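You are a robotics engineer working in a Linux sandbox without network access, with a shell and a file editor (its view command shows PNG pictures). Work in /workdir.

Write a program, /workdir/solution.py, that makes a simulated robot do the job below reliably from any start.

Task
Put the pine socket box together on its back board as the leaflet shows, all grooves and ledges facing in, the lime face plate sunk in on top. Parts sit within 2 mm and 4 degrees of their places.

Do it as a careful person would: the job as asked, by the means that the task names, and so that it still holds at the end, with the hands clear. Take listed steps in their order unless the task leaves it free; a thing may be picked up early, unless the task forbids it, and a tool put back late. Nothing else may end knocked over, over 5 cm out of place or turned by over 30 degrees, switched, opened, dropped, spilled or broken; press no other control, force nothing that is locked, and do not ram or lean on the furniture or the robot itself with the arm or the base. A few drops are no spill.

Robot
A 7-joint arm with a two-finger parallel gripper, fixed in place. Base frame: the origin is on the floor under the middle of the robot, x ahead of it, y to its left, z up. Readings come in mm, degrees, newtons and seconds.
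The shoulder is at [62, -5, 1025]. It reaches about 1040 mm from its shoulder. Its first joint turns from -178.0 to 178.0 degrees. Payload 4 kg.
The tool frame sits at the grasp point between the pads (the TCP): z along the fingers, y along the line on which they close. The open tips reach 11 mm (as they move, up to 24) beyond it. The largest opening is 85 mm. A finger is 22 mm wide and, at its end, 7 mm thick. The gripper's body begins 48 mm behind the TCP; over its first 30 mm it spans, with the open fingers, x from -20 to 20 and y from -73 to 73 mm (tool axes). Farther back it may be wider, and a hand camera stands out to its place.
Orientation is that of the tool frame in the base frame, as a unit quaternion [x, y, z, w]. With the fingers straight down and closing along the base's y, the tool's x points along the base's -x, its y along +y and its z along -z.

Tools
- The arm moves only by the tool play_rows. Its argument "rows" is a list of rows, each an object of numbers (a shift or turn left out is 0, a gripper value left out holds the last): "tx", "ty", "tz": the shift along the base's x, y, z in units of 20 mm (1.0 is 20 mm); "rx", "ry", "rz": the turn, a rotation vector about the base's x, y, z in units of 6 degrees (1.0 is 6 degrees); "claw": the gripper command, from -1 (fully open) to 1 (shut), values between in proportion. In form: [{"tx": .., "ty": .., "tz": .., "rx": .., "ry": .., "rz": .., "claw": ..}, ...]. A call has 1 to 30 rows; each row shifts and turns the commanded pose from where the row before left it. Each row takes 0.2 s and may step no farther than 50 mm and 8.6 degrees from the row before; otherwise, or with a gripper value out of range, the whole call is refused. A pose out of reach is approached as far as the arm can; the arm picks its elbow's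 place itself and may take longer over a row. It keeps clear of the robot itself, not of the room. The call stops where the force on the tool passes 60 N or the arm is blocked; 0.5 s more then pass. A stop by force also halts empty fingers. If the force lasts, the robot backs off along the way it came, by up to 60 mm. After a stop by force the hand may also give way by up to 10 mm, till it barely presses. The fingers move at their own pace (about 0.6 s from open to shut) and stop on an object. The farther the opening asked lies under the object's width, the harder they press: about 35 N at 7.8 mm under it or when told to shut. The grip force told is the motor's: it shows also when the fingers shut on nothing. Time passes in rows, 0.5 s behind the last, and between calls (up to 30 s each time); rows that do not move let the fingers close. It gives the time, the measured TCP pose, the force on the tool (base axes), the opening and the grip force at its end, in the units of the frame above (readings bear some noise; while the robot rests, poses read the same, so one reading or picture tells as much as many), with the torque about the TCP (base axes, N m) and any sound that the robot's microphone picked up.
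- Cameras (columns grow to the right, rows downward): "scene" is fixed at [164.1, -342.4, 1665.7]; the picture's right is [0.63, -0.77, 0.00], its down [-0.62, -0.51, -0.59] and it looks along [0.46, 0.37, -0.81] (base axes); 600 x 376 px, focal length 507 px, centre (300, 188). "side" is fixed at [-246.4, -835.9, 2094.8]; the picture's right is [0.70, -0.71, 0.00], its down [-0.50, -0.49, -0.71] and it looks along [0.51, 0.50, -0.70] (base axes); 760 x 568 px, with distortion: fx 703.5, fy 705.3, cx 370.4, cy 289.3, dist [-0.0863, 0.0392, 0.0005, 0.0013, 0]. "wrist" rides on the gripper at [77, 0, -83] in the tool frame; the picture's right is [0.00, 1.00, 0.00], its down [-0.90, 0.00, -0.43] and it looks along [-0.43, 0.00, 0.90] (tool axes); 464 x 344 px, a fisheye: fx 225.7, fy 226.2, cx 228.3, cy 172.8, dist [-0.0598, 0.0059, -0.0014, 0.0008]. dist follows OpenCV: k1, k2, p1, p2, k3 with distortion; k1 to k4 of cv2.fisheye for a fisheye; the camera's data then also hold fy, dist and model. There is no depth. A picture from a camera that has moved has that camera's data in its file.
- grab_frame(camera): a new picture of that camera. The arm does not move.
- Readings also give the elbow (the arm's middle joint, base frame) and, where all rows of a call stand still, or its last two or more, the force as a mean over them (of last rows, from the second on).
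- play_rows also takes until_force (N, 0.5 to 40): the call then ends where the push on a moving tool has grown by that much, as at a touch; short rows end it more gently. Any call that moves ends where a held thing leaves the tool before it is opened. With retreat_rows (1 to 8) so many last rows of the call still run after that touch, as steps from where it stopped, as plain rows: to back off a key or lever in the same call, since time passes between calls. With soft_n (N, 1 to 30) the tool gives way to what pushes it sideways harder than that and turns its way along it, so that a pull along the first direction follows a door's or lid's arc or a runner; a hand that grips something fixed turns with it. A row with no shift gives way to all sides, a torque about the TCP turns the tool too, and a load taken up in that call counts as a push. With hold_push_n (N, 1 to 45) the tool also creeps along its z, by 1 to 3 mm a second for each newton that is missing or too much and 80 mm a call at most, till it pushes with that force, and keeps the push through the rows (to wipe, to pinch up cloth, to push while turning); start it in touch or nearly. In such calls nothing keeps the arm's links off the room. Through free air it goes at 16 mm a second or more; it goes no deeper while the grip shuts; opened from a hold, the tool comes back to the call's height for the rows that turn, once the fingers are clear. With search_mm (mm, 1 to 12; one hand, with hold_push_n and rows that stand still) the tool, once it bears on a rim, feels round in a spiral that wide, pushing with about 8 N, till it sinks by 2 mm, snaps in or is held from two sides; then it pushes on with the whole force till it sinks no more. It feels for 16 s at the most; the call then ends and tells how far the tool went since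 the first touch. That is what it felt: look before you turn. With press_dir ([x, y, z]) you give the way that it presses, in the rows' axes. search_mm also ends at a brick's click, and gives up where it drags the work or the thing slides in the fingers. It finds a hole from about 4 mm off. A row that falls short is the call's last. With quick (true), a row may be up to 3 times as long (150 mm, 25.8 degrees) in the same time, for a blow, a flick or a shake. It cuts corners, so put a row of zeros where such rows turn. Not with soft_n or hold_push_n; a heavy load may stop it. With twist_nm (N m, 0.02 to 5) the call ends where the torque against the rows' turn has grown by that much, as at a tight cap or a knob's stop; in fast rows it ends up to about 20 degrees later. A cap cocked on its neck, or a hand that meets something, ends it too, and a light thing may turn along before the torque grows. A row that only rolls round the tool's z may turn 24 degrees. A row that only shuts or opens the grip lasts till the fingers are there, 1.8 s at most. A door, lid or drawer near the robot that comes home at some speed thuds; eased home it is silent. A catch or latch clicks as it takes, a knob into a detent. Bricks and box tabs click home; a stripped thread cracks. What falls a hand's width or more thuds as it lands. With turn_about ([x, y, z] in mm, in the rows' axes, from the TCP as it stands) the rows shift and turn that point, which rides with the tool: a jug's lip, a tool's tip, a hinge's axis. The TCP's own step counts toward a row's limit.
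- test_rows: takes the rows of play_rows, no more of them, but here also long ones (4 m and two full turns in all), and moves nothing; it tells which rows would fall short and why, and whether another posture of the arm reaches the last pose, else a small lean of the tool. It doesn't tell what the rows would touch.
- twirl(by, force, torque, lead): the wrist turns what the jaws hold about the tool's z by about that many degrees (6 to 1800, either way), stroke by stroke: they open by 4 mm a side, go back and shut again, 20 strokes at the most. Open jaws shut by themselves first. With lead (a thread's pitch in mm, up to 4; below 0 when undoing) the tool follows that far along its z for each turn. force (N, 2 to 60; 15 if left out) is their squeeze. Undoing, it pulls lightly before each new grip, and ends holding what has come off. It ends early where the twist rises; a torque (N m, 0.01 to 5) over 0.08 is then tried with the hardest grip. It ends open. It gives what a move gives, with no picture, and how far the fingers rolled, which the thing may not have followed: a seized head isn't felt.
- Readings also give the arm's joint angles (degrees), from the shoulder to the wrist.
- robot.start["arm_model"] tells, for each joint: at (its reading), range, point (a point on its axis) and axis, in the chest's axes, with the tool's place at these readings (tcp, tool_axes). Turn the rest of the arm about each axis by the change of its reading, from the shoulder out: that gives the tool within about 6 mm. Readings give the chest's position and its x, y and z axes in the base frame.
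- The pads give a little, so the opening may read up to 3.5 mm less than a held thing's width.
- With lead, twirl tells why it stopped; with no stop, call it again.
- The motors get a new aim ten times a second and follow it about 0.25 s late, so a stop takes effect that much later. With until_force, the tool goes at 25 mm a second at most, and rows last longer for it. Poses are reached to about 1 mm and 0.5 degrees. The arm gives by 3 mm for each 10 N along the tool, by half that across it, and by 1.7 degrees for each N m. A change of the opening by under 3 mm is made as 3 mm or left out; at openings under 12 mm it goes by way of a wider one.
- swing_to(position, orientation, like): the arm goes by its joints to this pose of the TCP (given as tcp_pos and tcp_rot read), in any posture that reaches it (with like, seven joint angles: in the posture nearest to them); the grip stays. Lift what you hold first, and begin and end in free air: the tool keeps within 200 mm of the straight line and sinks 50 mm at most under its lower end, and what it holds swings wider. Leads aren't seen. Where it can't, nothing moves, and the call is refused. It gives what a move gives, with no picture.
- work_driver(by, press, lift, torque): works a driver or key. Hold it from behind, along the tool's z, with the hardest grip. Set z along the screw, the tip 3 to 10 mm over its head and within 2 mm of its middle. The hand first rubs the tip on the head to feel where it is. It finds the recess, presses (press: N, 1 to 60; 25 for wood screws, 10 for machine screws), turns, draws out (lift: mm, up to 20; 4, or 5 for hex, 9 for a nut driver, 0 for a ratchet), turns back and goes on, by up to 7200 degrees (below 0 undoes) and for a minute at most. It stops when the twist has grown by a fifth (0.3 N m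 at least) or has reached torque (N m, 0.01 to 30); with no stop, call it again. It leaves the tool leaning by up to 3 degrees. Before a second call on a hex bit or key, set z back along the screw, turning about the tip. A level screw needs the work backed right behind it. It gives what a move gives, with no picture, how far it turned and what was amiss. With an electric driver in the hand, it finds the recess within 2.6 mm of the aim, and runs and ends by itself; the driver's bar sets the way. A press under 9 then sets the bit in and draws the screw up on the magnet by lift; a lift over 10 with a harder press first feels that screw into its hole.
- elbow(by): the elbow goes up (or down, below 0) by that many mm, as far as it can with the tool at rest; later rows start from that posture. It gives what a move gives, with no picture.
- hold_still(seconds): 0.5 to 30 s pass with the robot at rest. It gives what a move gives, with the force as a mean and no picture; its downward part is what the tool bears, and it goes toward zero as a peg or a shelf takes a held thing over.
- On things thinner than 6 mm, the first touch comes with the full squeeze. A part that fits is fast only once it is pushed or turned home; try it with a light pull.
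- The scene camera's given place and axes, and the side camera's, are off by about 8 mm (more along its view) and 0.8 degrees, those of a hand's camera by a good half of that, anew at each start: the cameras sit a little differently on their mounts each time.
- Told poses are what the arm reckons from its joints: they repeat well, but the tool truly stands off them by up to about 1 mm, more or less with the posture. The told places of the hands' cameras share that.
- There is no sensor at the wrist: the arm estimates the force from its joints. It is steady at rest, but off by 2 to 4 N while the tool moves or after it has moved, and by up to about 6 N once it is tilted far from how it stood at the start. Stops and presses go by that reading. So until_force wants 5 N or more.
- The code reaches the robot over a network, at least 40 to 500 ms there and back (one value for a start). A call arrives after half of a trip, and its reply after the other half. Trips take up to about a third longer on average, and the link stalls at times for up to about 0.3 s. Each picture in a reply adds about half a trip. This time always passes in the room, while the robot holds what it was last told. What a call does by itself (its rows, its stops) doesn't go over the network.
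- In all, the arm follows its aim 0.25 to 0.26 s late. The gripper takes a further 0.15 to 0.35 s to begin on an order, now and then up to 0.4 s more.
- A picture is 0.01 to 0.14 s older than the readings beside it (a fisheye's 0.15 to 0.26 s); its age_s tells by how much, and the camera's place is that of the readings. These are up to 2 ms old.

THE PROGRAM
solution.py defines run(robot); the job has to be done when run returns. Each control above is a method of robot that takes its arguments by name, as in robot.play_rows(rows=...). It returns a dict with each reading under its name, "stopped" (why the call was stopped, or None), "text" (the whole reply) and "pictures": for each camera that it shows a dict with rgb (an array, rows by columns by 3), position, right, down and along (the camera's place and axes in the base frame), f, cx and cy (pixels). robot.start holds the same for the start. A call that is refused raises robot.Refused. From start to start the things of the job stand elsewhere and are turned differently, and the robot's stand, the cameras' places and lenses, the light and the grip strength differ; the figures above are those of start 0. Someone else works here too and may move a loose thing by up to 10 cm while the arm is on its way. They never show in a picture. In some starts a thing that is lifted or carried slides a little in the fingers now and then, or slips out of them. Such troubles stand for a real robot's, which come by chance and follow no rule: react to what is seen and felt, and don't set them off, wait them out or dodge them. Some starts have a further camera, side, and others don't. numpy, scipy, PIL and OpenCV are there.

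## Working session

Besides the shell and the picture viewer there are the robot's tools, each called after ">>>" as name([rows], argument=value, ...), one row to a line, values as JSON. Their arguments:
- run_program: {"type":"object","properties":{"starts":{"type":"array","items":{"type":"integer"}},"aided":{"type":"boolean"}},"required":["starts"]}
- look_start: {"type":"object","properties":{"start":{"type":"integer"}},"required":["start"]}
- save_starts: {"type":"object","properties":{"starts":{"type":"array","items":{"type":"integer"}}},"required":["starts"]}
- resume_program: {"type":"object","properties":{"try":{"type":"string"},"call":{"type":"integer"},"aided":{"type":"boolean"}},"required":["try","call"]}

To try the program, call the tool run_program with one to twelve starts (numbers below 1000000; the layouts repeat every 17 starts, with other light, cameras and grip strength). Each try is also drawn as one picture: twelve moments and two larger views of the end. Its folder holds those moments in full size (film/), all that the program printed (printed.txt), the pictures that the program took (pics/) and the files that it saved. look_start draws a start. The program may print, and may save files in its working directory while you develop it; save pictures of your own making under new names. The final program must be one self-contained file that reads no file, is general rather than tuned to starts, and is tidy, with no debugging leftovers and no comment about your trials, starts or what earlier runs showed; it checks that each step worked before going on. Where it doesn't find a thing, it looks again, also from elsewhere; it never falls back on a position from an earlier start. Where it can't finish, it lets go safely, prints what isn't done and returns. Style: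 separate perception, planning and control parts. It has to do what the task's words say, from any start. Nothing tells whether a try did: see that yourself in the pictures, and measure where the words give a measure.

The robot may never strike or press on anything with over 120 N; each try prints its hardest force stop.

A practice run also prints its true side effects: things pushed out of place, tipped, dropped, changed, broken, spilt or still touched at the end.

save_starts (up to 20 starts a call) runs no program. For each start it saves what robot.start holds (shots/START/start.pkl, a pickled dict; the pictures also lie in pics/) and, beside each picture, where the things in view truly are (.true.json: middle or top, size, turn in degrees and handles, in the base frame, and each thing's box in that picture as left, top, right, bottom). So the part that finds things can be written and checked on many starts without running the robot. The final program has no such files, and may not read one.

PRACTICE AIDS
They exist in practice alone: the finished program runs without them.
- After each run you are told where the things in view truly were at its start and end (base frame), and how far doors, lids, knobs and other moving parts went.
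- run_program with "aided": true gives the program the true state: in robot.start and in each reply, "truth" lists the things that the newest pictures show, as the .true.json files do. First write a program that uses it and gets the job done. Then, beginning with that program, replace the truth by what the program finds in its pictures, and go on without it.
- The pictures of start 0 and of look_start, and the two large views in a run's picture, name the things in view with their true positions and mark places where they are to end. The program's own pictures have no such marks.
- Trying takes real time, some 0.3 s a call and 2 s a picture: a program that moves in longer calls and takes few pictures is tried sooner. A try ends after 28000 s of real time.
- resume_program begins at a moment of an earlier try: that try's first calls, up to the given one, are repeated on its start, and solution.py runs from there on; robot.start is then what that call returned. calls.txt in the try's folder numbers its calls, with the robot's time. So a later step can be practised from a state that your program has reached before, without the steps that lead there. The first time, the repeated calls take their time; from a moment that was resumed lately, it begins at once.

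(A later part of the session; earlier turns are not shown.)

View /workdir/tmp/b.png

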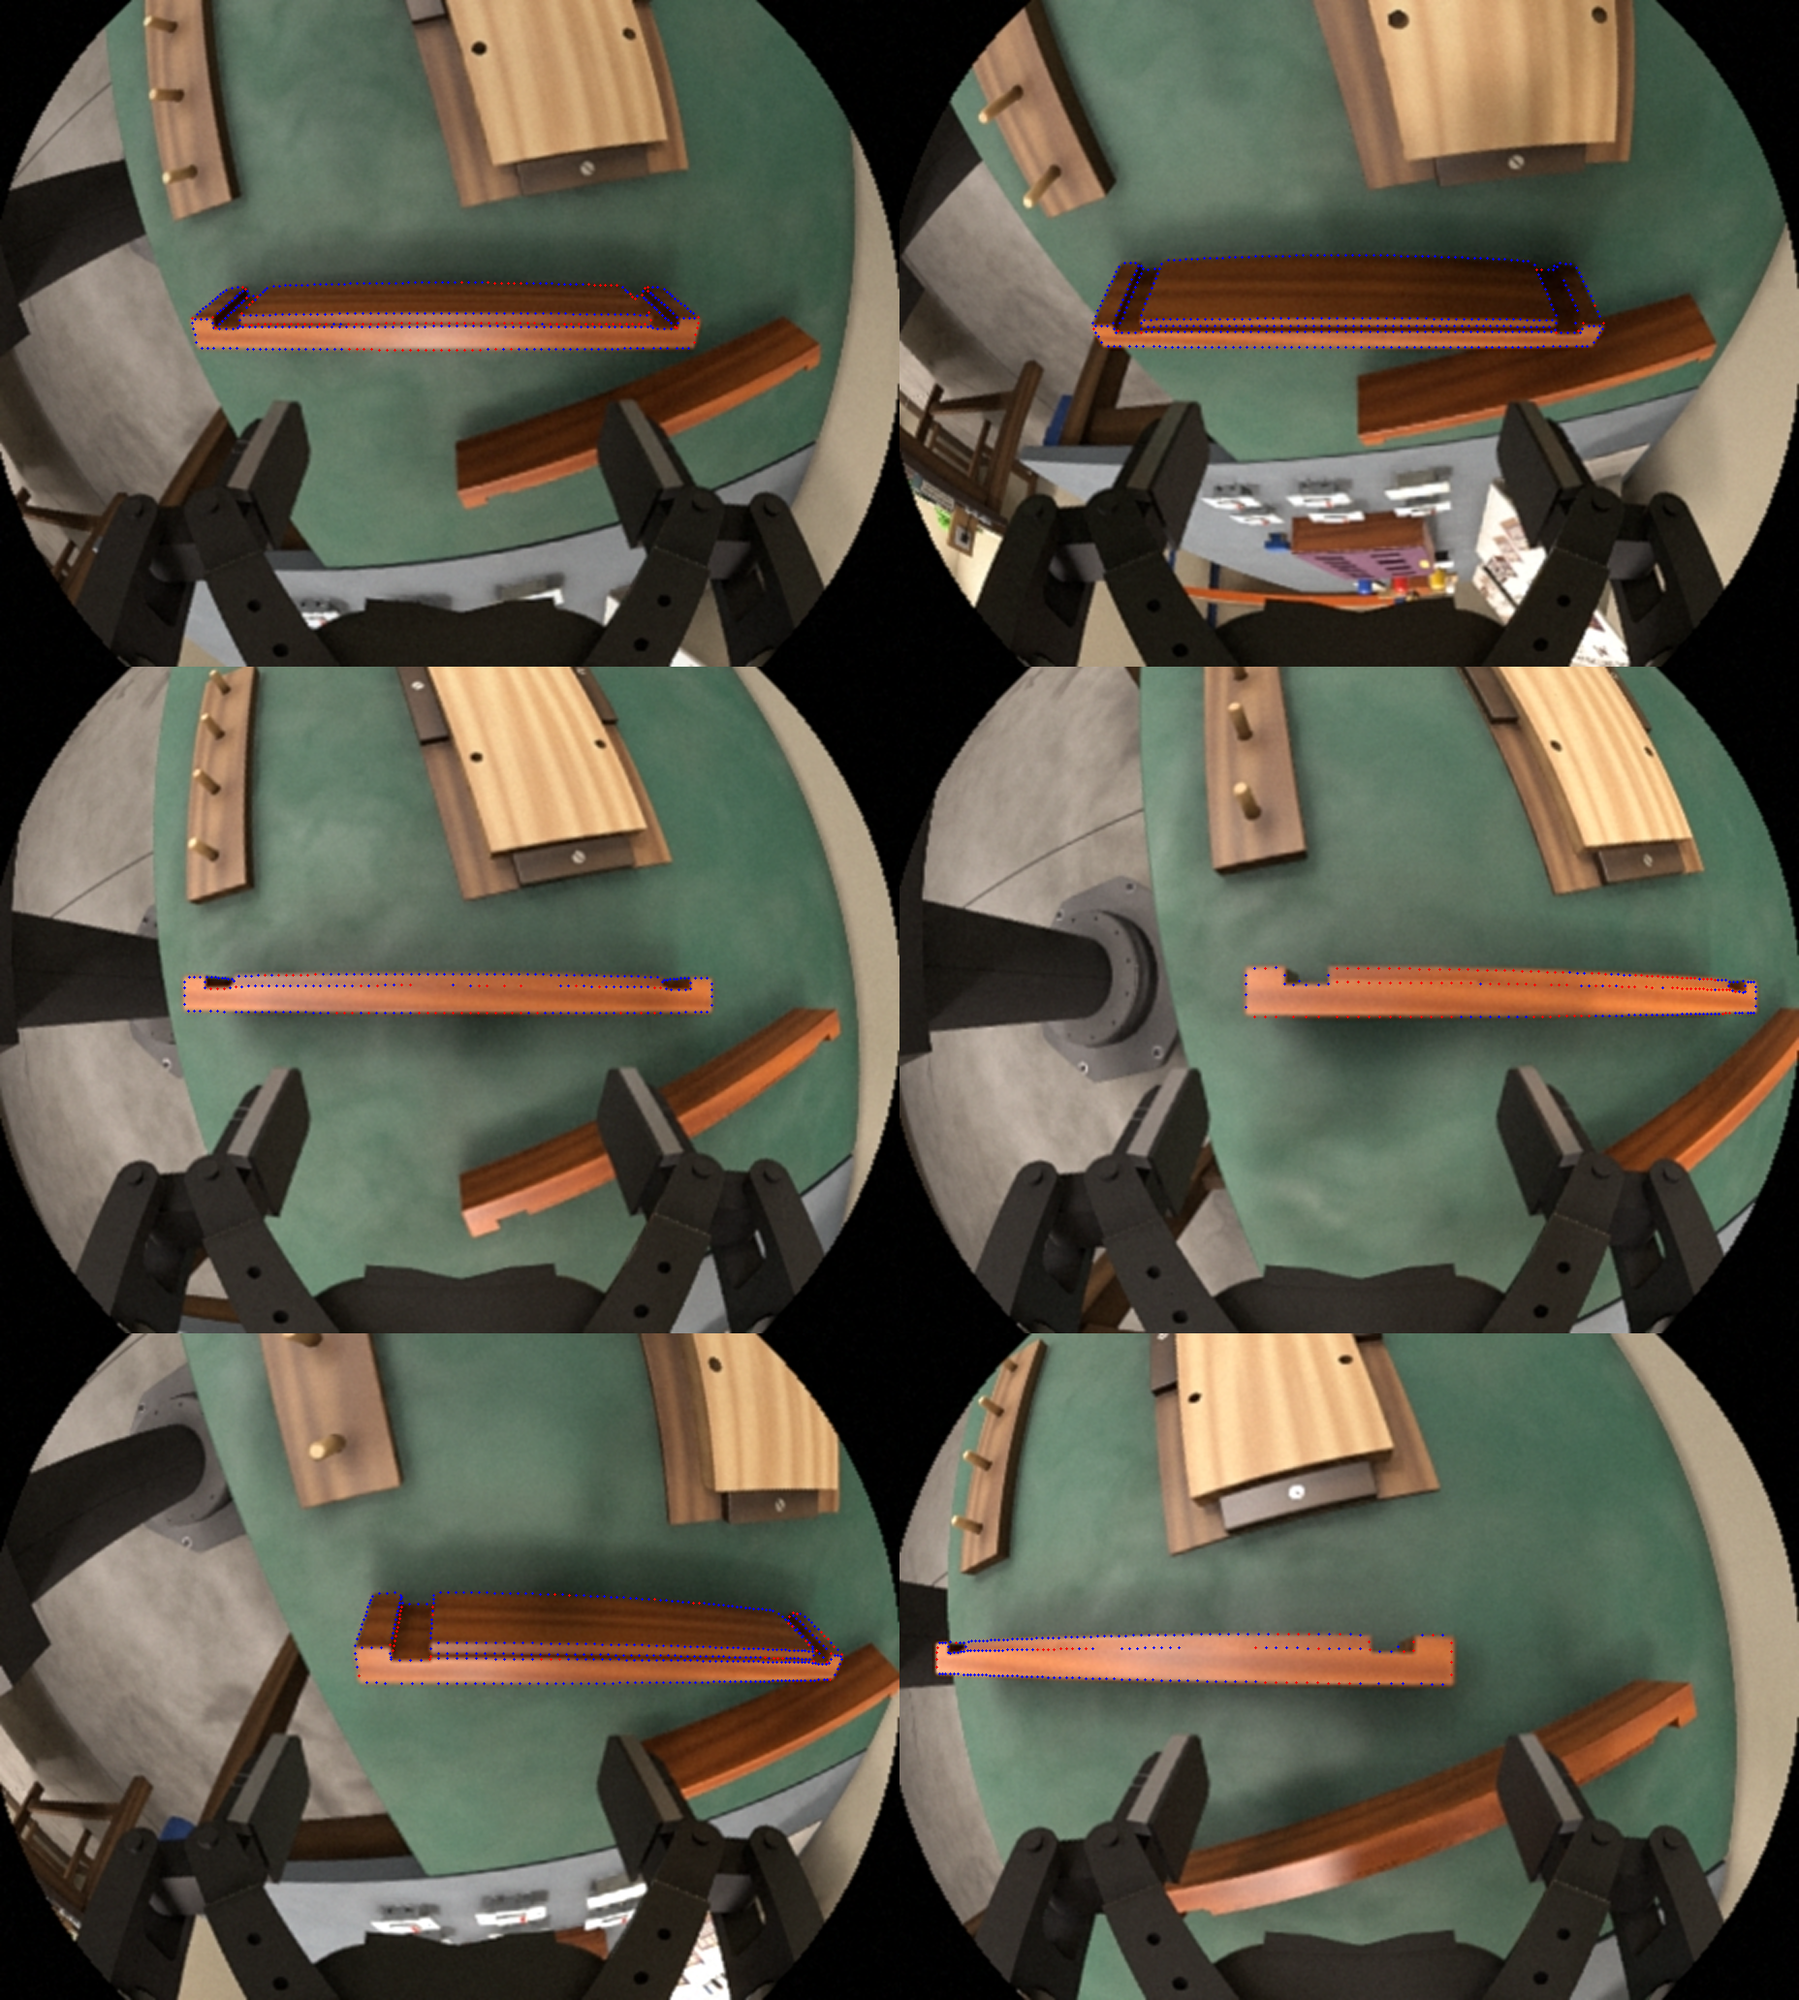

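```bash
cd /workdir; ls -la . src dev runs; cat src/a_geometry.py
```

```text
.:
total 64
drwxr-xr-x  9 agent agent  4096 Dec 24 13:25 .
drwxr-xr-x 22 root  root   4096 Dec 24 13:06 ..
drwxr-xr-x  2 agent agent  4096 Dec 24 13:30 dev
-rw-r--r--  1 agent agent   667 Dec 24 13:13 dump.py
drwxr-xr-x  2 agent agent  4096 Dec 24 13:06 pics
drwxr-xr-x  9 agent agent  4096 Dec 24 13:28 runs
drwxr-xr-x 19 agent agent  4096 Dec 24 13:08 shots
-rw-r--r--  1 agent agent 23459 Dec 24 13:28 solution.py
drwxr-xr-x  2 agent agent  4096 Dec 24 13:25 src
drwxr-xr-x  3 agent agent  4096 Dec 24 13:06 start0
drwxr-xr-x  2 agent agent  4096 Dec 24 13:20 tmp

dev:
total 60
drwxr-xr-x 2 agent agent 4096 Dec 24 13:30 .
drwxr-xr-x 9 agent agent 4096 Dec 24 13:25 ..
-rw-r--r-- 1 agent agent 3613 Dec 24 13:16 base.py
-rw-r--r-- 1 agent agent  587 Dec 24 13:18 crop.py
-rw-r--r-- 1 agent agent 1071 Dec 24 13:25 dbg.py
-rw-r--r-- 1 agent agent 1357 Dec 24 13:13 e1.py
-rw-r--r-- 1 agent agent 1739 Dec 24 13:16 e2.py
-rw-r--r-- 1 agent agent 1598 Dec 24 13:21 e3.py
-rw-r--r-- 1 agent agent 2734 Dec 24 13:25 e4.py
-rw-r--r-- 1 agent agent  666 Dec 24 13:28 e5.py
-rw-r--r-- 1 agent agent 2033 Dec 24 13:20 geo.py
-rw-r--r-- 1 agent agent 1429 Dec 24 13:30 geo2.py
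-rw-r--r-- 1 agent agent  584 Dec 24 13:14 mont.py
-rw-r--r-- 1 agent agent 5578 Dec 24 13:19 vis0.py

runs:
total 36
drwxr-xr-x 9 agent agent 4096 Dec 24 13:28 .
drwxr-xr-x 9 agent agent 4096 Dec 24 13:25 ..
drwxr-xr-x 3 agent agent 4096 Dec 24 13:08 002_start1
drwxr-xr-x 4 agent agent 4096 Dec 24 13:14 003_start0
drwxr-xr-x 4 agent agent 4096 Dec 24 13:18 004_start0
drwxr-xr-x 4 agent agent 4096 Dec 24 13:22 005_start0
drwxr-xr-x 4 agent agent 4096 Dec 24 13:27 006_start0
drwxr-xr-x 4 agent agent 4096 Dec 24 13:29 007_start0
drwxr-xr-x 4 agent agent 4096 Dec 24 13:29 007_start9

src:
total 32
drwxr-xr-x 2 agent agent  4096 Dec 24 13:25 .
drwxr-xr-x 9 agent agent  4096 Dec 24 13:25 ..
-rw-r--r-- 1 agent agent  7662 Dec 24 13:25 a_geometry.py
-rw-r--r-- 1 agent agent 10248 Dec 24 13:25 b_fit.py
-rw-r--r-- 1 agent agent  3812 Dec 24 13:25 e_arm.py
"""Put the pine socket box together: dowels, long sides, end pieces, face plate.

Lengths are in mm, angles in degrees, forces in N. Poses are 4 x 4 matrices.
The file has four parts: geometry, perception, planning and control.
"""
import itertools
from dataclasses import dataclass, field

import cv2
import numpy as np
from numpy.linalg import inv, norm
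from scipy import ndimage
from scipy.spatial.transform import Rotation

# ======================================================================
# Geometry: poses, and the shapes of the kit and of the hand
# ======================================================================

UP = np.array([0.0, 0.0, 1.0])


def pose(x=0.0, y=0.0, z=0.0, yaw=0.0, pitch=0.0, roll=0.0):
    T = np.eye(4)
    T[:3, :3] = Rotation.from_euler("ZYX", [yaw, pitch, roll], degrees=True).as_matrix()
    T[:3, 3] = x, y, z
    return T


def twist(v):
    """The pose of a shift v[:3] and a rotation vector v[3:]."""
    T = np.eye(4)
    T[:3, :3] = cv2.Rodrigues(np.radians(np.array(v[3:6], float)))[0]
    T[:3, 3] = v[:3]
    return T


def untwist(T):
    return np.r_[T[:3, 3], Rotation.from_matrix(T[:3, :3]).as_rotvec(degrees=True)]


def apply(T, points):
    return np.asarray(points, float) @ T[:3, :3].T + T[:3, 3]


def shifted(T, x=0.0, y=0.0, z=0.0):
    """T moved along the base axes."""
    return pose(x, y, z) @ T


def at_height(T, z):
    return shifted(T, z=z - T[2, 3])


def yaw_of(T):
    return np.degrees(np.arctan2(-T[0, 1], T[1, 1]))


def tilt_of(T):
    return np.degrees(np.arccos(np.clip(abs(T[2, 2]), 0, 1)))


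def wrap(angle):
    return (angle + 180) % 360 - 180


def unit(v):
    return v / np.maximum(norm(v, axis=-1, keepdims=True), 1e-9)


def tool_down(x, y, z, yaw):
    """Fingers straight down; at yaw 0 the hand camera is on the -x side."""
    return pose(x, y, z, yaw) @ pose(pitch=180)


def hidden_by(boxes, eye, points):
    """Which points a set of boxes (x0, x1, y0, y1, z0, z1) hides from the eye."""
    ray = eye - points
    length = norm(ray, axis=1, keepdims=True)
    ray = np.where(np.abs(ray) < 1e-6, 1e-6, ray) / length
    near = (boxes[None, :, 0::2] - points[:, None]) / ray[:, None]
    far = (boxes[None, :, 1::2] - points[:, None]) / ray[:, None]
    enter = np.maximum(np.minimum(near, far).max(2), 0.3)
    leave = np.minimum(np.maximum(near, far).min(2), length)
    return (leave > enter + 1e-6).any(1)


def along_segments(segments, step):
    """Evenly spread points on segments, with their directions."""
    points, directions = [], []
    for a, b in segments:
        a, b = np.array(a, float), np.array(b, float)
        length = norm(b - a)
        count = max(1, int((length - 2) / step))
        for t in (np.arange(count) + 0.5) / count:
            points.append(a + unit(b - a) * (1 + t * (length - 2)))
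            directions.append(unit(b - a))
    return np.array(points), np.array(directions)


def circle(x, y, z, radius, count):
    angle = np.arange(count) * 2 * np.pi / count
    spokes = np.c_[np.cos(angle), np.sin(angle), np.zeros(count)]
    return np.array([x, y, z]) + radius * spokes, np.cross(UP, spokes)


class Shape:
    """A rigid thing: boxes that fill it, and points along its visible edges."""

    def __init__(self, name, boxes, points, directions):
        self.name = name
        self.boxes = np.array(boxes, float)
        self.points, self.directions = points, directions
        self.low, self.high = self.boxes[:, 0::2].min(0), self.boxes[:, 1::2].max(0)
        self.size = self.high - self.low
        self.middle = (self.low + self.high) / 2
        self.corners = np.array(list(itertools.product(*zip(self.low, self.high))))

    def outline(self, eye):
        seen = ~hidden_by(self.boxes, eye, self.points)
        return self.points[seen], self.directions[seen]


class Peg(Shape):
    """A round pin with chamfered ends; its outline depends on the viewpoint."""

    def __init__(self, name, radius, length, chamfer):
        inner = 0.8 * radius
        super().__init__(name, [[-inner, inner, -inner, inner, -length / 2, length / 2]], None, None)
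        self.radius, self.half, self.chamfer = radius, length / 2, chamfer

    def outline(self, eye):
        toward = unit(eye * [1, 1, 0])
        flank = np.cross(UP, toward) * self.radius
        reach = UP * (self.half - self.chamfer)
        pieces = [along_segments([(s * flank - reach, s * flank + reach) for s in (1, -1)], 1.5)]
        for end in (1, -1):
            points, directions = circle(0, 0, end * (self.half - self.chamfer / 2),
                                        self.radius - self.chamfer / 2, 20)
            keep = (points @ toward > 0) | (end * eye[2] > self.half)
            pieces.append((points[keep], directions[keep]))
        return tuple(np.concatenate(p) for p in zip(*pieces))


def carved(name, size, cuts=(), step=3.0):
    """A block about its middle, less some box-shaped cuts."""
    whole = np.outer(size, [-0.5, 0.5]).ravel()
    limits = np.array([whole, *cuts], float)
    grid = [np.unique(limits[:, 2 * a:2 * a + 2]) for a in range(3)]
    centres = np.stack(np.meshgrid(*[(g[1:] + g[:-1]) / 2 for g in grid], indexing="ij"), -1)
    solid = np.ones(centres.shape[:3], bool)
    for cut in limits[1:]:
        solid &= ~np.all((centres > cut[0::2]) & (centres < cut[1::2]), -1)
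    boxes = [np.concatenate([grid[a][cell[a]:cell[a] + 2] for a in range(3)]) for cell in np.argwhere(solid)]
    segments = []
    for a, b, c in ((0, 1, 2), (1, 0, 2), (2, 0, 1)):
        cells = np.pad(solid, 1).astype(int).transpose(a, b, c)[1:-1]
        around = cells[:, 1:, 1:] + cells[:, :-1, 1:] + cells[:, 1:, :-1] + cells[:, :-1, :-1]
        for i, j, k in np.argwhere(around % 2 == 1):
            segment = np.zeros((2, 3))
            segment[:, a], segment[:, b], segment[:, c] = grid[a][i:i + 2], grid[b][j], grid[c][k]
            segments.append(segment)
    return Shape(name, boxes, *along_segments(segments, step))


HOLES = [(x, y) for y in (33.0, -33.0) for x in (60.0, -60.0)]


def back_board():
    """The board's top face with its four holes; the origin lies in that face."""
    rim = [(110, 40, 0), (-110, 40, 0), (-110, -40, 0), (110, -40, 0)]
    pieces = [along_segments(zip(rim, rim[1:] + rim[:1]), 3.0)]
    pieces += [circle(x, y, 0, 2.9, 10) for x, y in HOLES]
    return Shape("back board", [[-110, 110, -40, 40, -12, 0]], *(np.concatenate(p) for p in zip(*pieces)))


# Each part is long along its x; grooves and ledges face its -y.
BOARD = back_board()
DOWEL = Peg("dowel", 3.0, 30.0, 0.8)
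SIDE = carved("long side", (220, 14, 40), [[85.5, 98.5, -7, -2, -20, 20], [-98.5, -85.5, -7, -2, -20, 20],
                                            [-85.5, 85.5, -7, -3, 16, 20]])
END = carved("end piece", (61, 12, 40), [[-30.5, 30.5, -6, -2, 16, 20]], step=2.0)
PLATE = carved("face plate", (179, 59, 4), [[x - 19, x + 19, -19, 19, -2, 2] for x in (-60, 0, 60)])
BLOCK = carved("dowel block", (160, 36, 12))
BOARD_HEIGHT = 15.0


def tip_reach(gap):
    """How far the fingertips reach beyond the TCP at this opening."""
    return 24.3 - 13.0 * (gap / 85.0) ** 2.6


def finger_shadow(gap):
    """Boxes, in the tool frame, that cover the hand in its camera's picture."""
    half, tip = gap / 2, tip_reach(gap)
    boxes = [[-45, 26, -90, 90, -150, -44]]
    for width, inner, outer, low in ((12, half - 0.5, half + 9, tip + 1), (16, half + 2, half + 24, tip - 14),
                                     (22, half + 1, half + 60, tip - 40)):
        boxes += [[-width, width, inner, outer, -60, low], [-width, width, -outer, -inner, -60, low]]
    return np.array(boxes, float)
```

```bash
cd /workdir; cat src/b_fit.py src/e_arm.py dev/dbg.py
```

```text
# ======================================================================
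# Perception: pictures, and fitting shapes to their edges
# ======================================================================

class Picture:
    """One picture with its lens and the camera's told pose."""

    def __init__(self, data):
        self.rgb = np.asarray(data["rgb"])
        self.image = self.rgb.astype(np.float32)
        self.told = np.eye(4)
        axes = np.column_stack([data["right"], data["down"], data["along"]])
        self.told[:3, :3] = Rotation.from_matrix(axes).as_matrix()
        self.told[:3, 3] = data["position"]
        self.focal = np.array([data["f"], data.get("fy", data["f"])])
        self.centre = np.array([data["cx"], data["cy"]])
        self.fisheye = data.get("model") == "fisheye"
        self.dist = np.r_[data.get("dist", ()), np.zeros(5)]

    @property
    def camera(self):
        return self.told

    def project(self, points):
        """Pixels of points given in the camera's frame."""
        k, xy = self.dist, points[..., :2]
        if self.fisheye:
            radius = norm(xy, axis=-1) + 1e-9
            angle = np.arctan2(radius, points[..., 2])
            a2 = angle * angle
            scale = angle * (1 + a2 * (k[0] + a2 * (k[1] + a2 * (k[2] + a2 * k[3])))) / radius
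        else:
            depth = np.maximum(points[..., 2], 1e-3)
            r2 = np.minimum((xy * xy).sum(-1) / depth ** 2, 1.0)
            scale = (1 + r2 * (k[0] + r2 * k[1])) / depth
        return xy * scale[..., None] * self.focal + self.centre

    def pixels(self, points):
        return self.project(apply(inv(self.camera), points))

    def inside(self, pixels, margin=3):
        height, width = self.rgb.shape[:2]
        ok = np.all((pixels > margin) & (pixels < [width - 1 - margin, height - 1 - margin]), -1)
        if self.fisheye:
            ok &= norm(pixels - self.centre, axis=-1) < 0.49 * width - margin
        return ok


class HandEye:
    """The hand camera's pose on the tool: as told, and the correction found by calibration."""

    def __init__(self):
        self.samples = []
        self.told = np.eye(4)
        self.correction = np.eye(4)

    def add(self, tool, told_camera):
        self.samples.append(inv(tool) @ told_camera)
        first = self.samples[0]
        self.told = first @ twist(np.mean([untwist(inv(first) @ s) for s in self.samples], 0))

    @property
    def mount(self):
        return self.told @ self.correction


class View(Picture):
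    """A picture from the hand camera."""

    def __init__(self, data, hand_eye, gap):
        super().__init__(data)
        self.hand_eye, self.gap = hand_eye, gap

    @property
    def camera(self):
        return self.told @ self.hand_eye.correction

    @property
    def tool(self):
        return self.told @ inv(self.hand_eye.told)

    def unblocked(self, points, others=()):
        """Which points neither the hand nor the other things (shape, pose) hide."""
        eye = self.camera[:3, 3]
        blockers = [(finger_shadow(self.gap), self.tool)]
        blockers += [(shape.boxes + np.tile([-0.2, 0.2], 3), T) for shape, T in others]
        free = np.ones(len(points), bool)
        for boxes, T in blockers:
            free &= ~hidden_by(boxes, apply(inv(T), eye), apply(inv(T), points))
        return free


def sample(image, pixels, interpolation=cv2.INTER_LINEAR):
    pixels = pixels.astype(np.float32)
    return cv2.remap(image, pixels[..., 0], pixels[..., 1], interpolation)


class EdgeProbes:
    """Colour gradients across a shape's edges where one view should show them."""

    STEP = 0.25

    def __init__(self, view, shape, T, others, reach):
        self.view = view
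        to_camera = inv(view.camera) @ T
        points, directions = shape.outline(inv(to_camera)[:3, 3])
        pixels = view.project(apply(to_camera, points))
        tangents = view.project(apply(to_camera, points + directions)) - pixels
        keep = view.inside(pixels, 4) & (norm(tangents, axis=1) > 0.15) & view.unblocked(apply(T, points), others)
        self.points, self.pixels, tangents = points[keep], pixels[keep], unit(tangents[keep])
        self.normals = tangents[:, ::-1] * [1, -1]
        self.offsets = np.arange(-reach - 1, reach + 1.01, self.STEP)
        self.strength = np.zeros((len(self.points), len(self.offsets)))
        if keep.any():
            lines = self.pixels[:, None] + self.offsets[None, :, None] * self.normals[:, None]
            colours = sum(sample(view.image, lines + k * tangents[:, None], cv2.INTER_CUBIC) for k in (-1, 0, 1)) / 3
            slope = ndimage.gaussian_filter1d(colours, 2, axis=1, order=1, mode="nearest") / self.STEP
            self.strength = norm(slope, axis=2) * view.inside(lines, 2)

    def moved(self, to_camera):
        """How far each edge point moves along its normal at another camera-from-part pose."""
        return ((self.view.project(apply(to_camera, self.points)) - self.pixels) * self.normals).sum(1)

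    def nearest(self, reach):
        """Offset and strength of the likeliest edge on each probe."""
        g, rows = self.strength, np.arange(len(self.points))
        peak = np.zeros(g.shape, bool)
        peak[:, 3:-3] = (g[:, 3:-3] > g[:, 2:-4]) & (g[:, 3:-3] >= g[:, 4:-2])
        merit = peak * np.sqrt(g) * np.exp(-0.5 * (self.offsets / (0.8 * reach)) ** 2)
        best = np.clip(merit.argmax(1), 1, len(self.offsets) - 2)
        before, top, after = g[rows, best - 1], g[rows, best], g[rows, best + 1]
        fine = np.clip(0.5 * (before - after) / np.minimum(before - 2 * top + after, -1e-6), -1, 1)
        return self.offsets[best] + self.STEP * fine, top * (merit[rows, best] > 0)


@dataclass
class Fit:
    pose: np.ndarray
    support: float      # share of the expected edge points that the pictures show
    count: int          # number of expected edge points
    spread: np.ndarray  # standard deviations of the fitted values


EDGE_FLOOR = 4.0


def adjust(probe, to_camera, sigma, reaches):
    """Robust Gauss-Newton on edge distances.

    probe(x, reach) makes the probes at the values x; to_camera(x, view) is the part's pose in that camera.
    sigma is how far each value may be from zero.
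    """
    x = np.zeros(len(sigma))
    normal = np.diag(1 / np.square(sigma))
    for reach in reaches:
        rows, misses, strengths = [], [], []
        for probes in probe(x, reach):
            offset, strength = probes.nearest(reach)
            steps = x + 0.01 * np.eye(len(x))
            rows.append(np.column_stack([probes.moved(to_camera(s, probes.view)) / 0.01 for s in steps]))
            misses.append(offset)
            strengths.append(strength)
        J, miss, strength = np.vstack(rows), np.concatenate(misses), np.concatenate(strengths)
        trust = np.minimum(strength / 20, 1) * (strength > EDGE_FLOOR) / 0.6 ** 2
        step = np.zeros(len(x))
        for _ in range(6):
            weight = trust / (1 + ((miss - J @ step) / max(0.35, reach / 4)) ** 2)
            normal = J.T @ (J * weight[:, None]) + np.diag(1 / np.square(sigma))
            step = np.linalg.solve(normal, J.T @ (weight * miss) - x / np.square(sigma))
        x = x + step
    agree = np.exp(-0.5 * ((miss - J @ step) / 0.7) ** 2) * np.clip(strength / EDGE_FLOOR - 0.5, 0, 1)
    return x, (float(agree.mean()) if len(agree) else 0.0), len(agree), np.sqrt(np.diag(inv(normal)))


def search_pose(shape, T, views, span, others=()):
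    """The best match on a grid of poses within +-span (a twist in the part's frame) round T."""
    axes = np.flatnonzero(span)
    for shrink in (1.0, 0.3):
        moves = []
        for view in views:
            probes = EdgeProbes(view, shape, T, others, 0)
            moves.append(np.column_stack([probes.moved(inv(view.camera) @ T @ twist(0.01 * np.eye(6)[a])) / 0.01
                                          for a in axes]))
        if not sum(map(len, moves)):
            break
        extent = np.percentile(np.abs(np.vstack(moves)), 90, axis=0) * np.array(span)[axes] * shrink
        counts = np.clip(np.ceil(extent / 1.2), 1, 4 if len(axes) > 3 else 9).astype(int)
        grid = np.array(list(itertools.product(*[np.linspace(-1, 1, 2 * n + 1) for n in counts])))
        trials = grid * np.array(span)[axes] * shrink
        score = -0.03 * sum(map(len, moves)) * np.square(grid).mean(1)
        width = 1 + 2 * int(max(extent / counts) / 2 / EdgeProbes.STEP)
        for view, J in zip(views, moves):
            reach = int(min(extent.sum(), 45)) + 2
            probes = EdgeProbes(view, shape, T, others, reach)
            merit = ndimage.maximum_filter1d(probes.strength / (probes.strength + 15), width, axis=1)
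            index = np.rint((trials @ J.T - probes.offsets[0]) / EdgeProbes.STEP).astype(int)
            score += merit[np.arange(len(J)), np.clip(index, 0, len(probes.offsets) - 1)].sum(1)
        best = np.zeros(6)
        best[axes] = trials[score.argmax()]
        T = T @ twist(best)
    return T


def fit_pose(shape, T, views, sigma, others=(), span=None):
    """Fit a shape to the views, starting at T; sigma and span are twists in the part's frame."""
    start = T if span is None else search_pose(shape, T, views, span, others)
    x, support, count, spread = adjust(
        lambda x, reach: [EdgeProbes(v, shape, start @ twist(x), others, reach) for v in views],
        lambda x, view: inv(view.camera) @ start @ twist(x), np.array(sigma, float), (3, 2, 1.5, 1.5))
    return Fit(start @ twist(x), support, count, spread)


def calibrate(hand_eye, board, views, others=()):
    """Refine the hand camera's mount and the board's pose together from views at several turns of the hand."""
    before = hand_eye.correction

    def probe(x, reach):
        hand_eye.correction = before @ twist(x[6:])
        return [EdgeProbes(v, BOARD, board @ twist(x[:6]), others, reach) for v in views]

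    x, support, count, spread = adjust(
        probe, lambda x, view: inv(view.told @ before @ twist(x[6:])) @ board @ twist(x[:6]),
        np.array([20, 20, 20, 0.1, 0.1, 5, 5, 5, 3, 0.8, 0.8, 0.8]), (9, 7, 5, 3, 2, 1.5, 1.5))
    hand_eye.correction = before @ twist(x[6:])
    return Fit(board @ twist(x[:6]), support, count, spread)


# ======================================================================
# Control: the arm
# ======================================================================

class Arm:
    """Moves the tool and keeps track of the pose that it was last told."""

    def __init__(self, robot):
        self.robot = robot
        self.reading = robot.start
        self.aim = self.tool
        self.hand_eye = HandEye()
        self.hand_eye.add(self.tool, Picture(robot.start["pictures"]["wrist"]).told)
        self.base = np.array(robot.start["arm_model"]["point"][0][:2])

    @property
    def tool(self):
        T = pose(*self.reading["tcp_pos"])
        T[:3, :3] = Rotation.from_quat(self.reading["tcp_rot"]).as_matrix()
        return T

    @property
    def gap(self):
        return self.reading["finger_gap"]

    @property
    def force(self):
        return np.array(self.reading["wrist_force"], float)

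    def view(self):
        data = self.robot.grab_frame(camera="wrist")["pictures"]["wrist"]
        self.hand_eye.add(self.tool, Picture(data).told)
        return View(data, self.hand_eye, self.gap)

    def bearing(self, T):
        return np.degrees(np.arctan2(*(T[:2, 3] - self.base)[::-1]))

    def path_to(self, goal, step):
        """Poses from the aim to the goal; the hand turns the way that keeps the last joint in its range."""
        start = self.aim
        near = self.reading["joint angles"][6] + 180 + self.bearing(start)
        yaw0 = near + wrap(yaw_of(start) - near)
        yaw1 = self.bearing(goal) + (yaw_of(goal) - self.bearing(goal)) % 360
        if abs(wrap(yaw1 - yaw0)) < 25 and -15 < yaw0 + wrap(yaw1 - yaw0) - self.bearing(goal) < 375:
            yaw1 = yaw0 + wrap(yaw1 - yaw0)
        lean0, lean1 = (untwist(pose(yaw=-yaw) @ T @ pose(pitch=180))[3:] for yaw, T in ((yaw0, start), (yaw1, goal)))
        shift = goal[:3, 3] - start[:3, 3]
        count = int(np.ceil(max(norm(shift) / step, (abs(yaw1 - yaw0) + norm(lean1 - lean0)) / 8, 1)))
        return [pose(*(start[:3, 3] + t * shift), yaw0 + t * (yaw1 - yaw0))
                @ twist(np.r_[0, 0, 0, lean0 + t * (lean1 - lean0)]) @ pose(pitch=180)
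                for t in np.arange(1, count + 1) / count]

    def play(self, path, gap=None, **options):
        """Run through the poses of a path. Returns why the arm stopped early, or None."""
        for first in range(0, len(path), 30):
            poses = [self.aim] + path[first:first + 30]
            rows = []
            for a, b in zip(poses, poses[1:]):
                values = np.r_[(b - a)[:3, 3] / 20, untwist(b @ inv(a))[3:] / 6]
                rows.append(dict(zip(("tx", "ty", "tz", "rx", "ry", "rz"), map(float, values))))
                if gap is not None:
                    rows[-1]["claw"] = float(np.clip(1 - gap / 42.5, -1, 1))
            self.reading = self.robot.play_rows(rows=rows, **options)
            self.aim = poses[-1]
            if self.reading["stopped"]:
                self.aim = self.nearest_on(poses)
                return self.reading["stopped"]
        return None

    def nearest_on(self, poses):
        """The pose on a path that the tool is nearest to."""
        here, found = self.tool, []
        for a, b in zip(poses, poses[1:]):
            for t in np.linspace(0, 1, 41):
                T = a @ twist(t * untwist(inv(a) @ b))
                found.append((norm(untwist(inv(T) @ here)), T))
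        distance, T = min(found, key=lambda f: f[0])
        return T if distance < 4 else here

    def move(self, goal, step=35.0, rest=0, gap=None, **options):
        return self.play(self.path_to(goal, step) + [goal] * rest, gap, **options)

    def grip(self, gap):
        self.play([self.aim], gap)

    def wait(self, seconds):
        self.reading = self.robot.hold_still(seconds=seconds)



import pickle as _pk
np.set_printoptions(precision=2, suppress=True, linewidth=200)
_LOG = []
_view0 = Arm.view
def _view(self, name=''):
    r = self.robot.grab_frame(camera="wrist"); data = r["pictures"]["wrist"]
    self.hand_eye.add(self.tool, Picture(data).told)
    _LOG.append(dict(n=len(_LOG), name=name, pic=data, gap=self.gap, told=self.hand_eye.told, corr=self.hand_eye.correction, truth=r.get('truth')))
    _pk.dump(_LOG[-1], open('views.pkl', 'ab'))
    cv2.imwrite(f'v{len(_LOG)-1:03d}_{name}.png', data['rgb'][:, :, ::-1])
    v = View(data, self.hand_eye, self.gap); v.n = len(_LOG) - 1
    return v
Arm.view = _view
def rep(a, tag):
    r = a.reading
    print(f"{tag:14s} t={r['time_s']:.1f} p={a.tool[:3,3]} err={(a.tool-a.aim)[:3,3]} {untwist(a.tool@inv(a.aim))[3:]} F={a.force} M={r['torque']} gap={a.gap} {r['grasp_force']} {(r['stopped'] or '')[:150]}", [l for l in r['text'].split('\n')[9:] if not l.startswith(('chest', 'joints', 'stopped in'))])
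def P4(T): return np.r_[T[:3, 3], Rotation.from_matrix(T[:3, :3]).as_euler('ZYX', degrees=True)]
```

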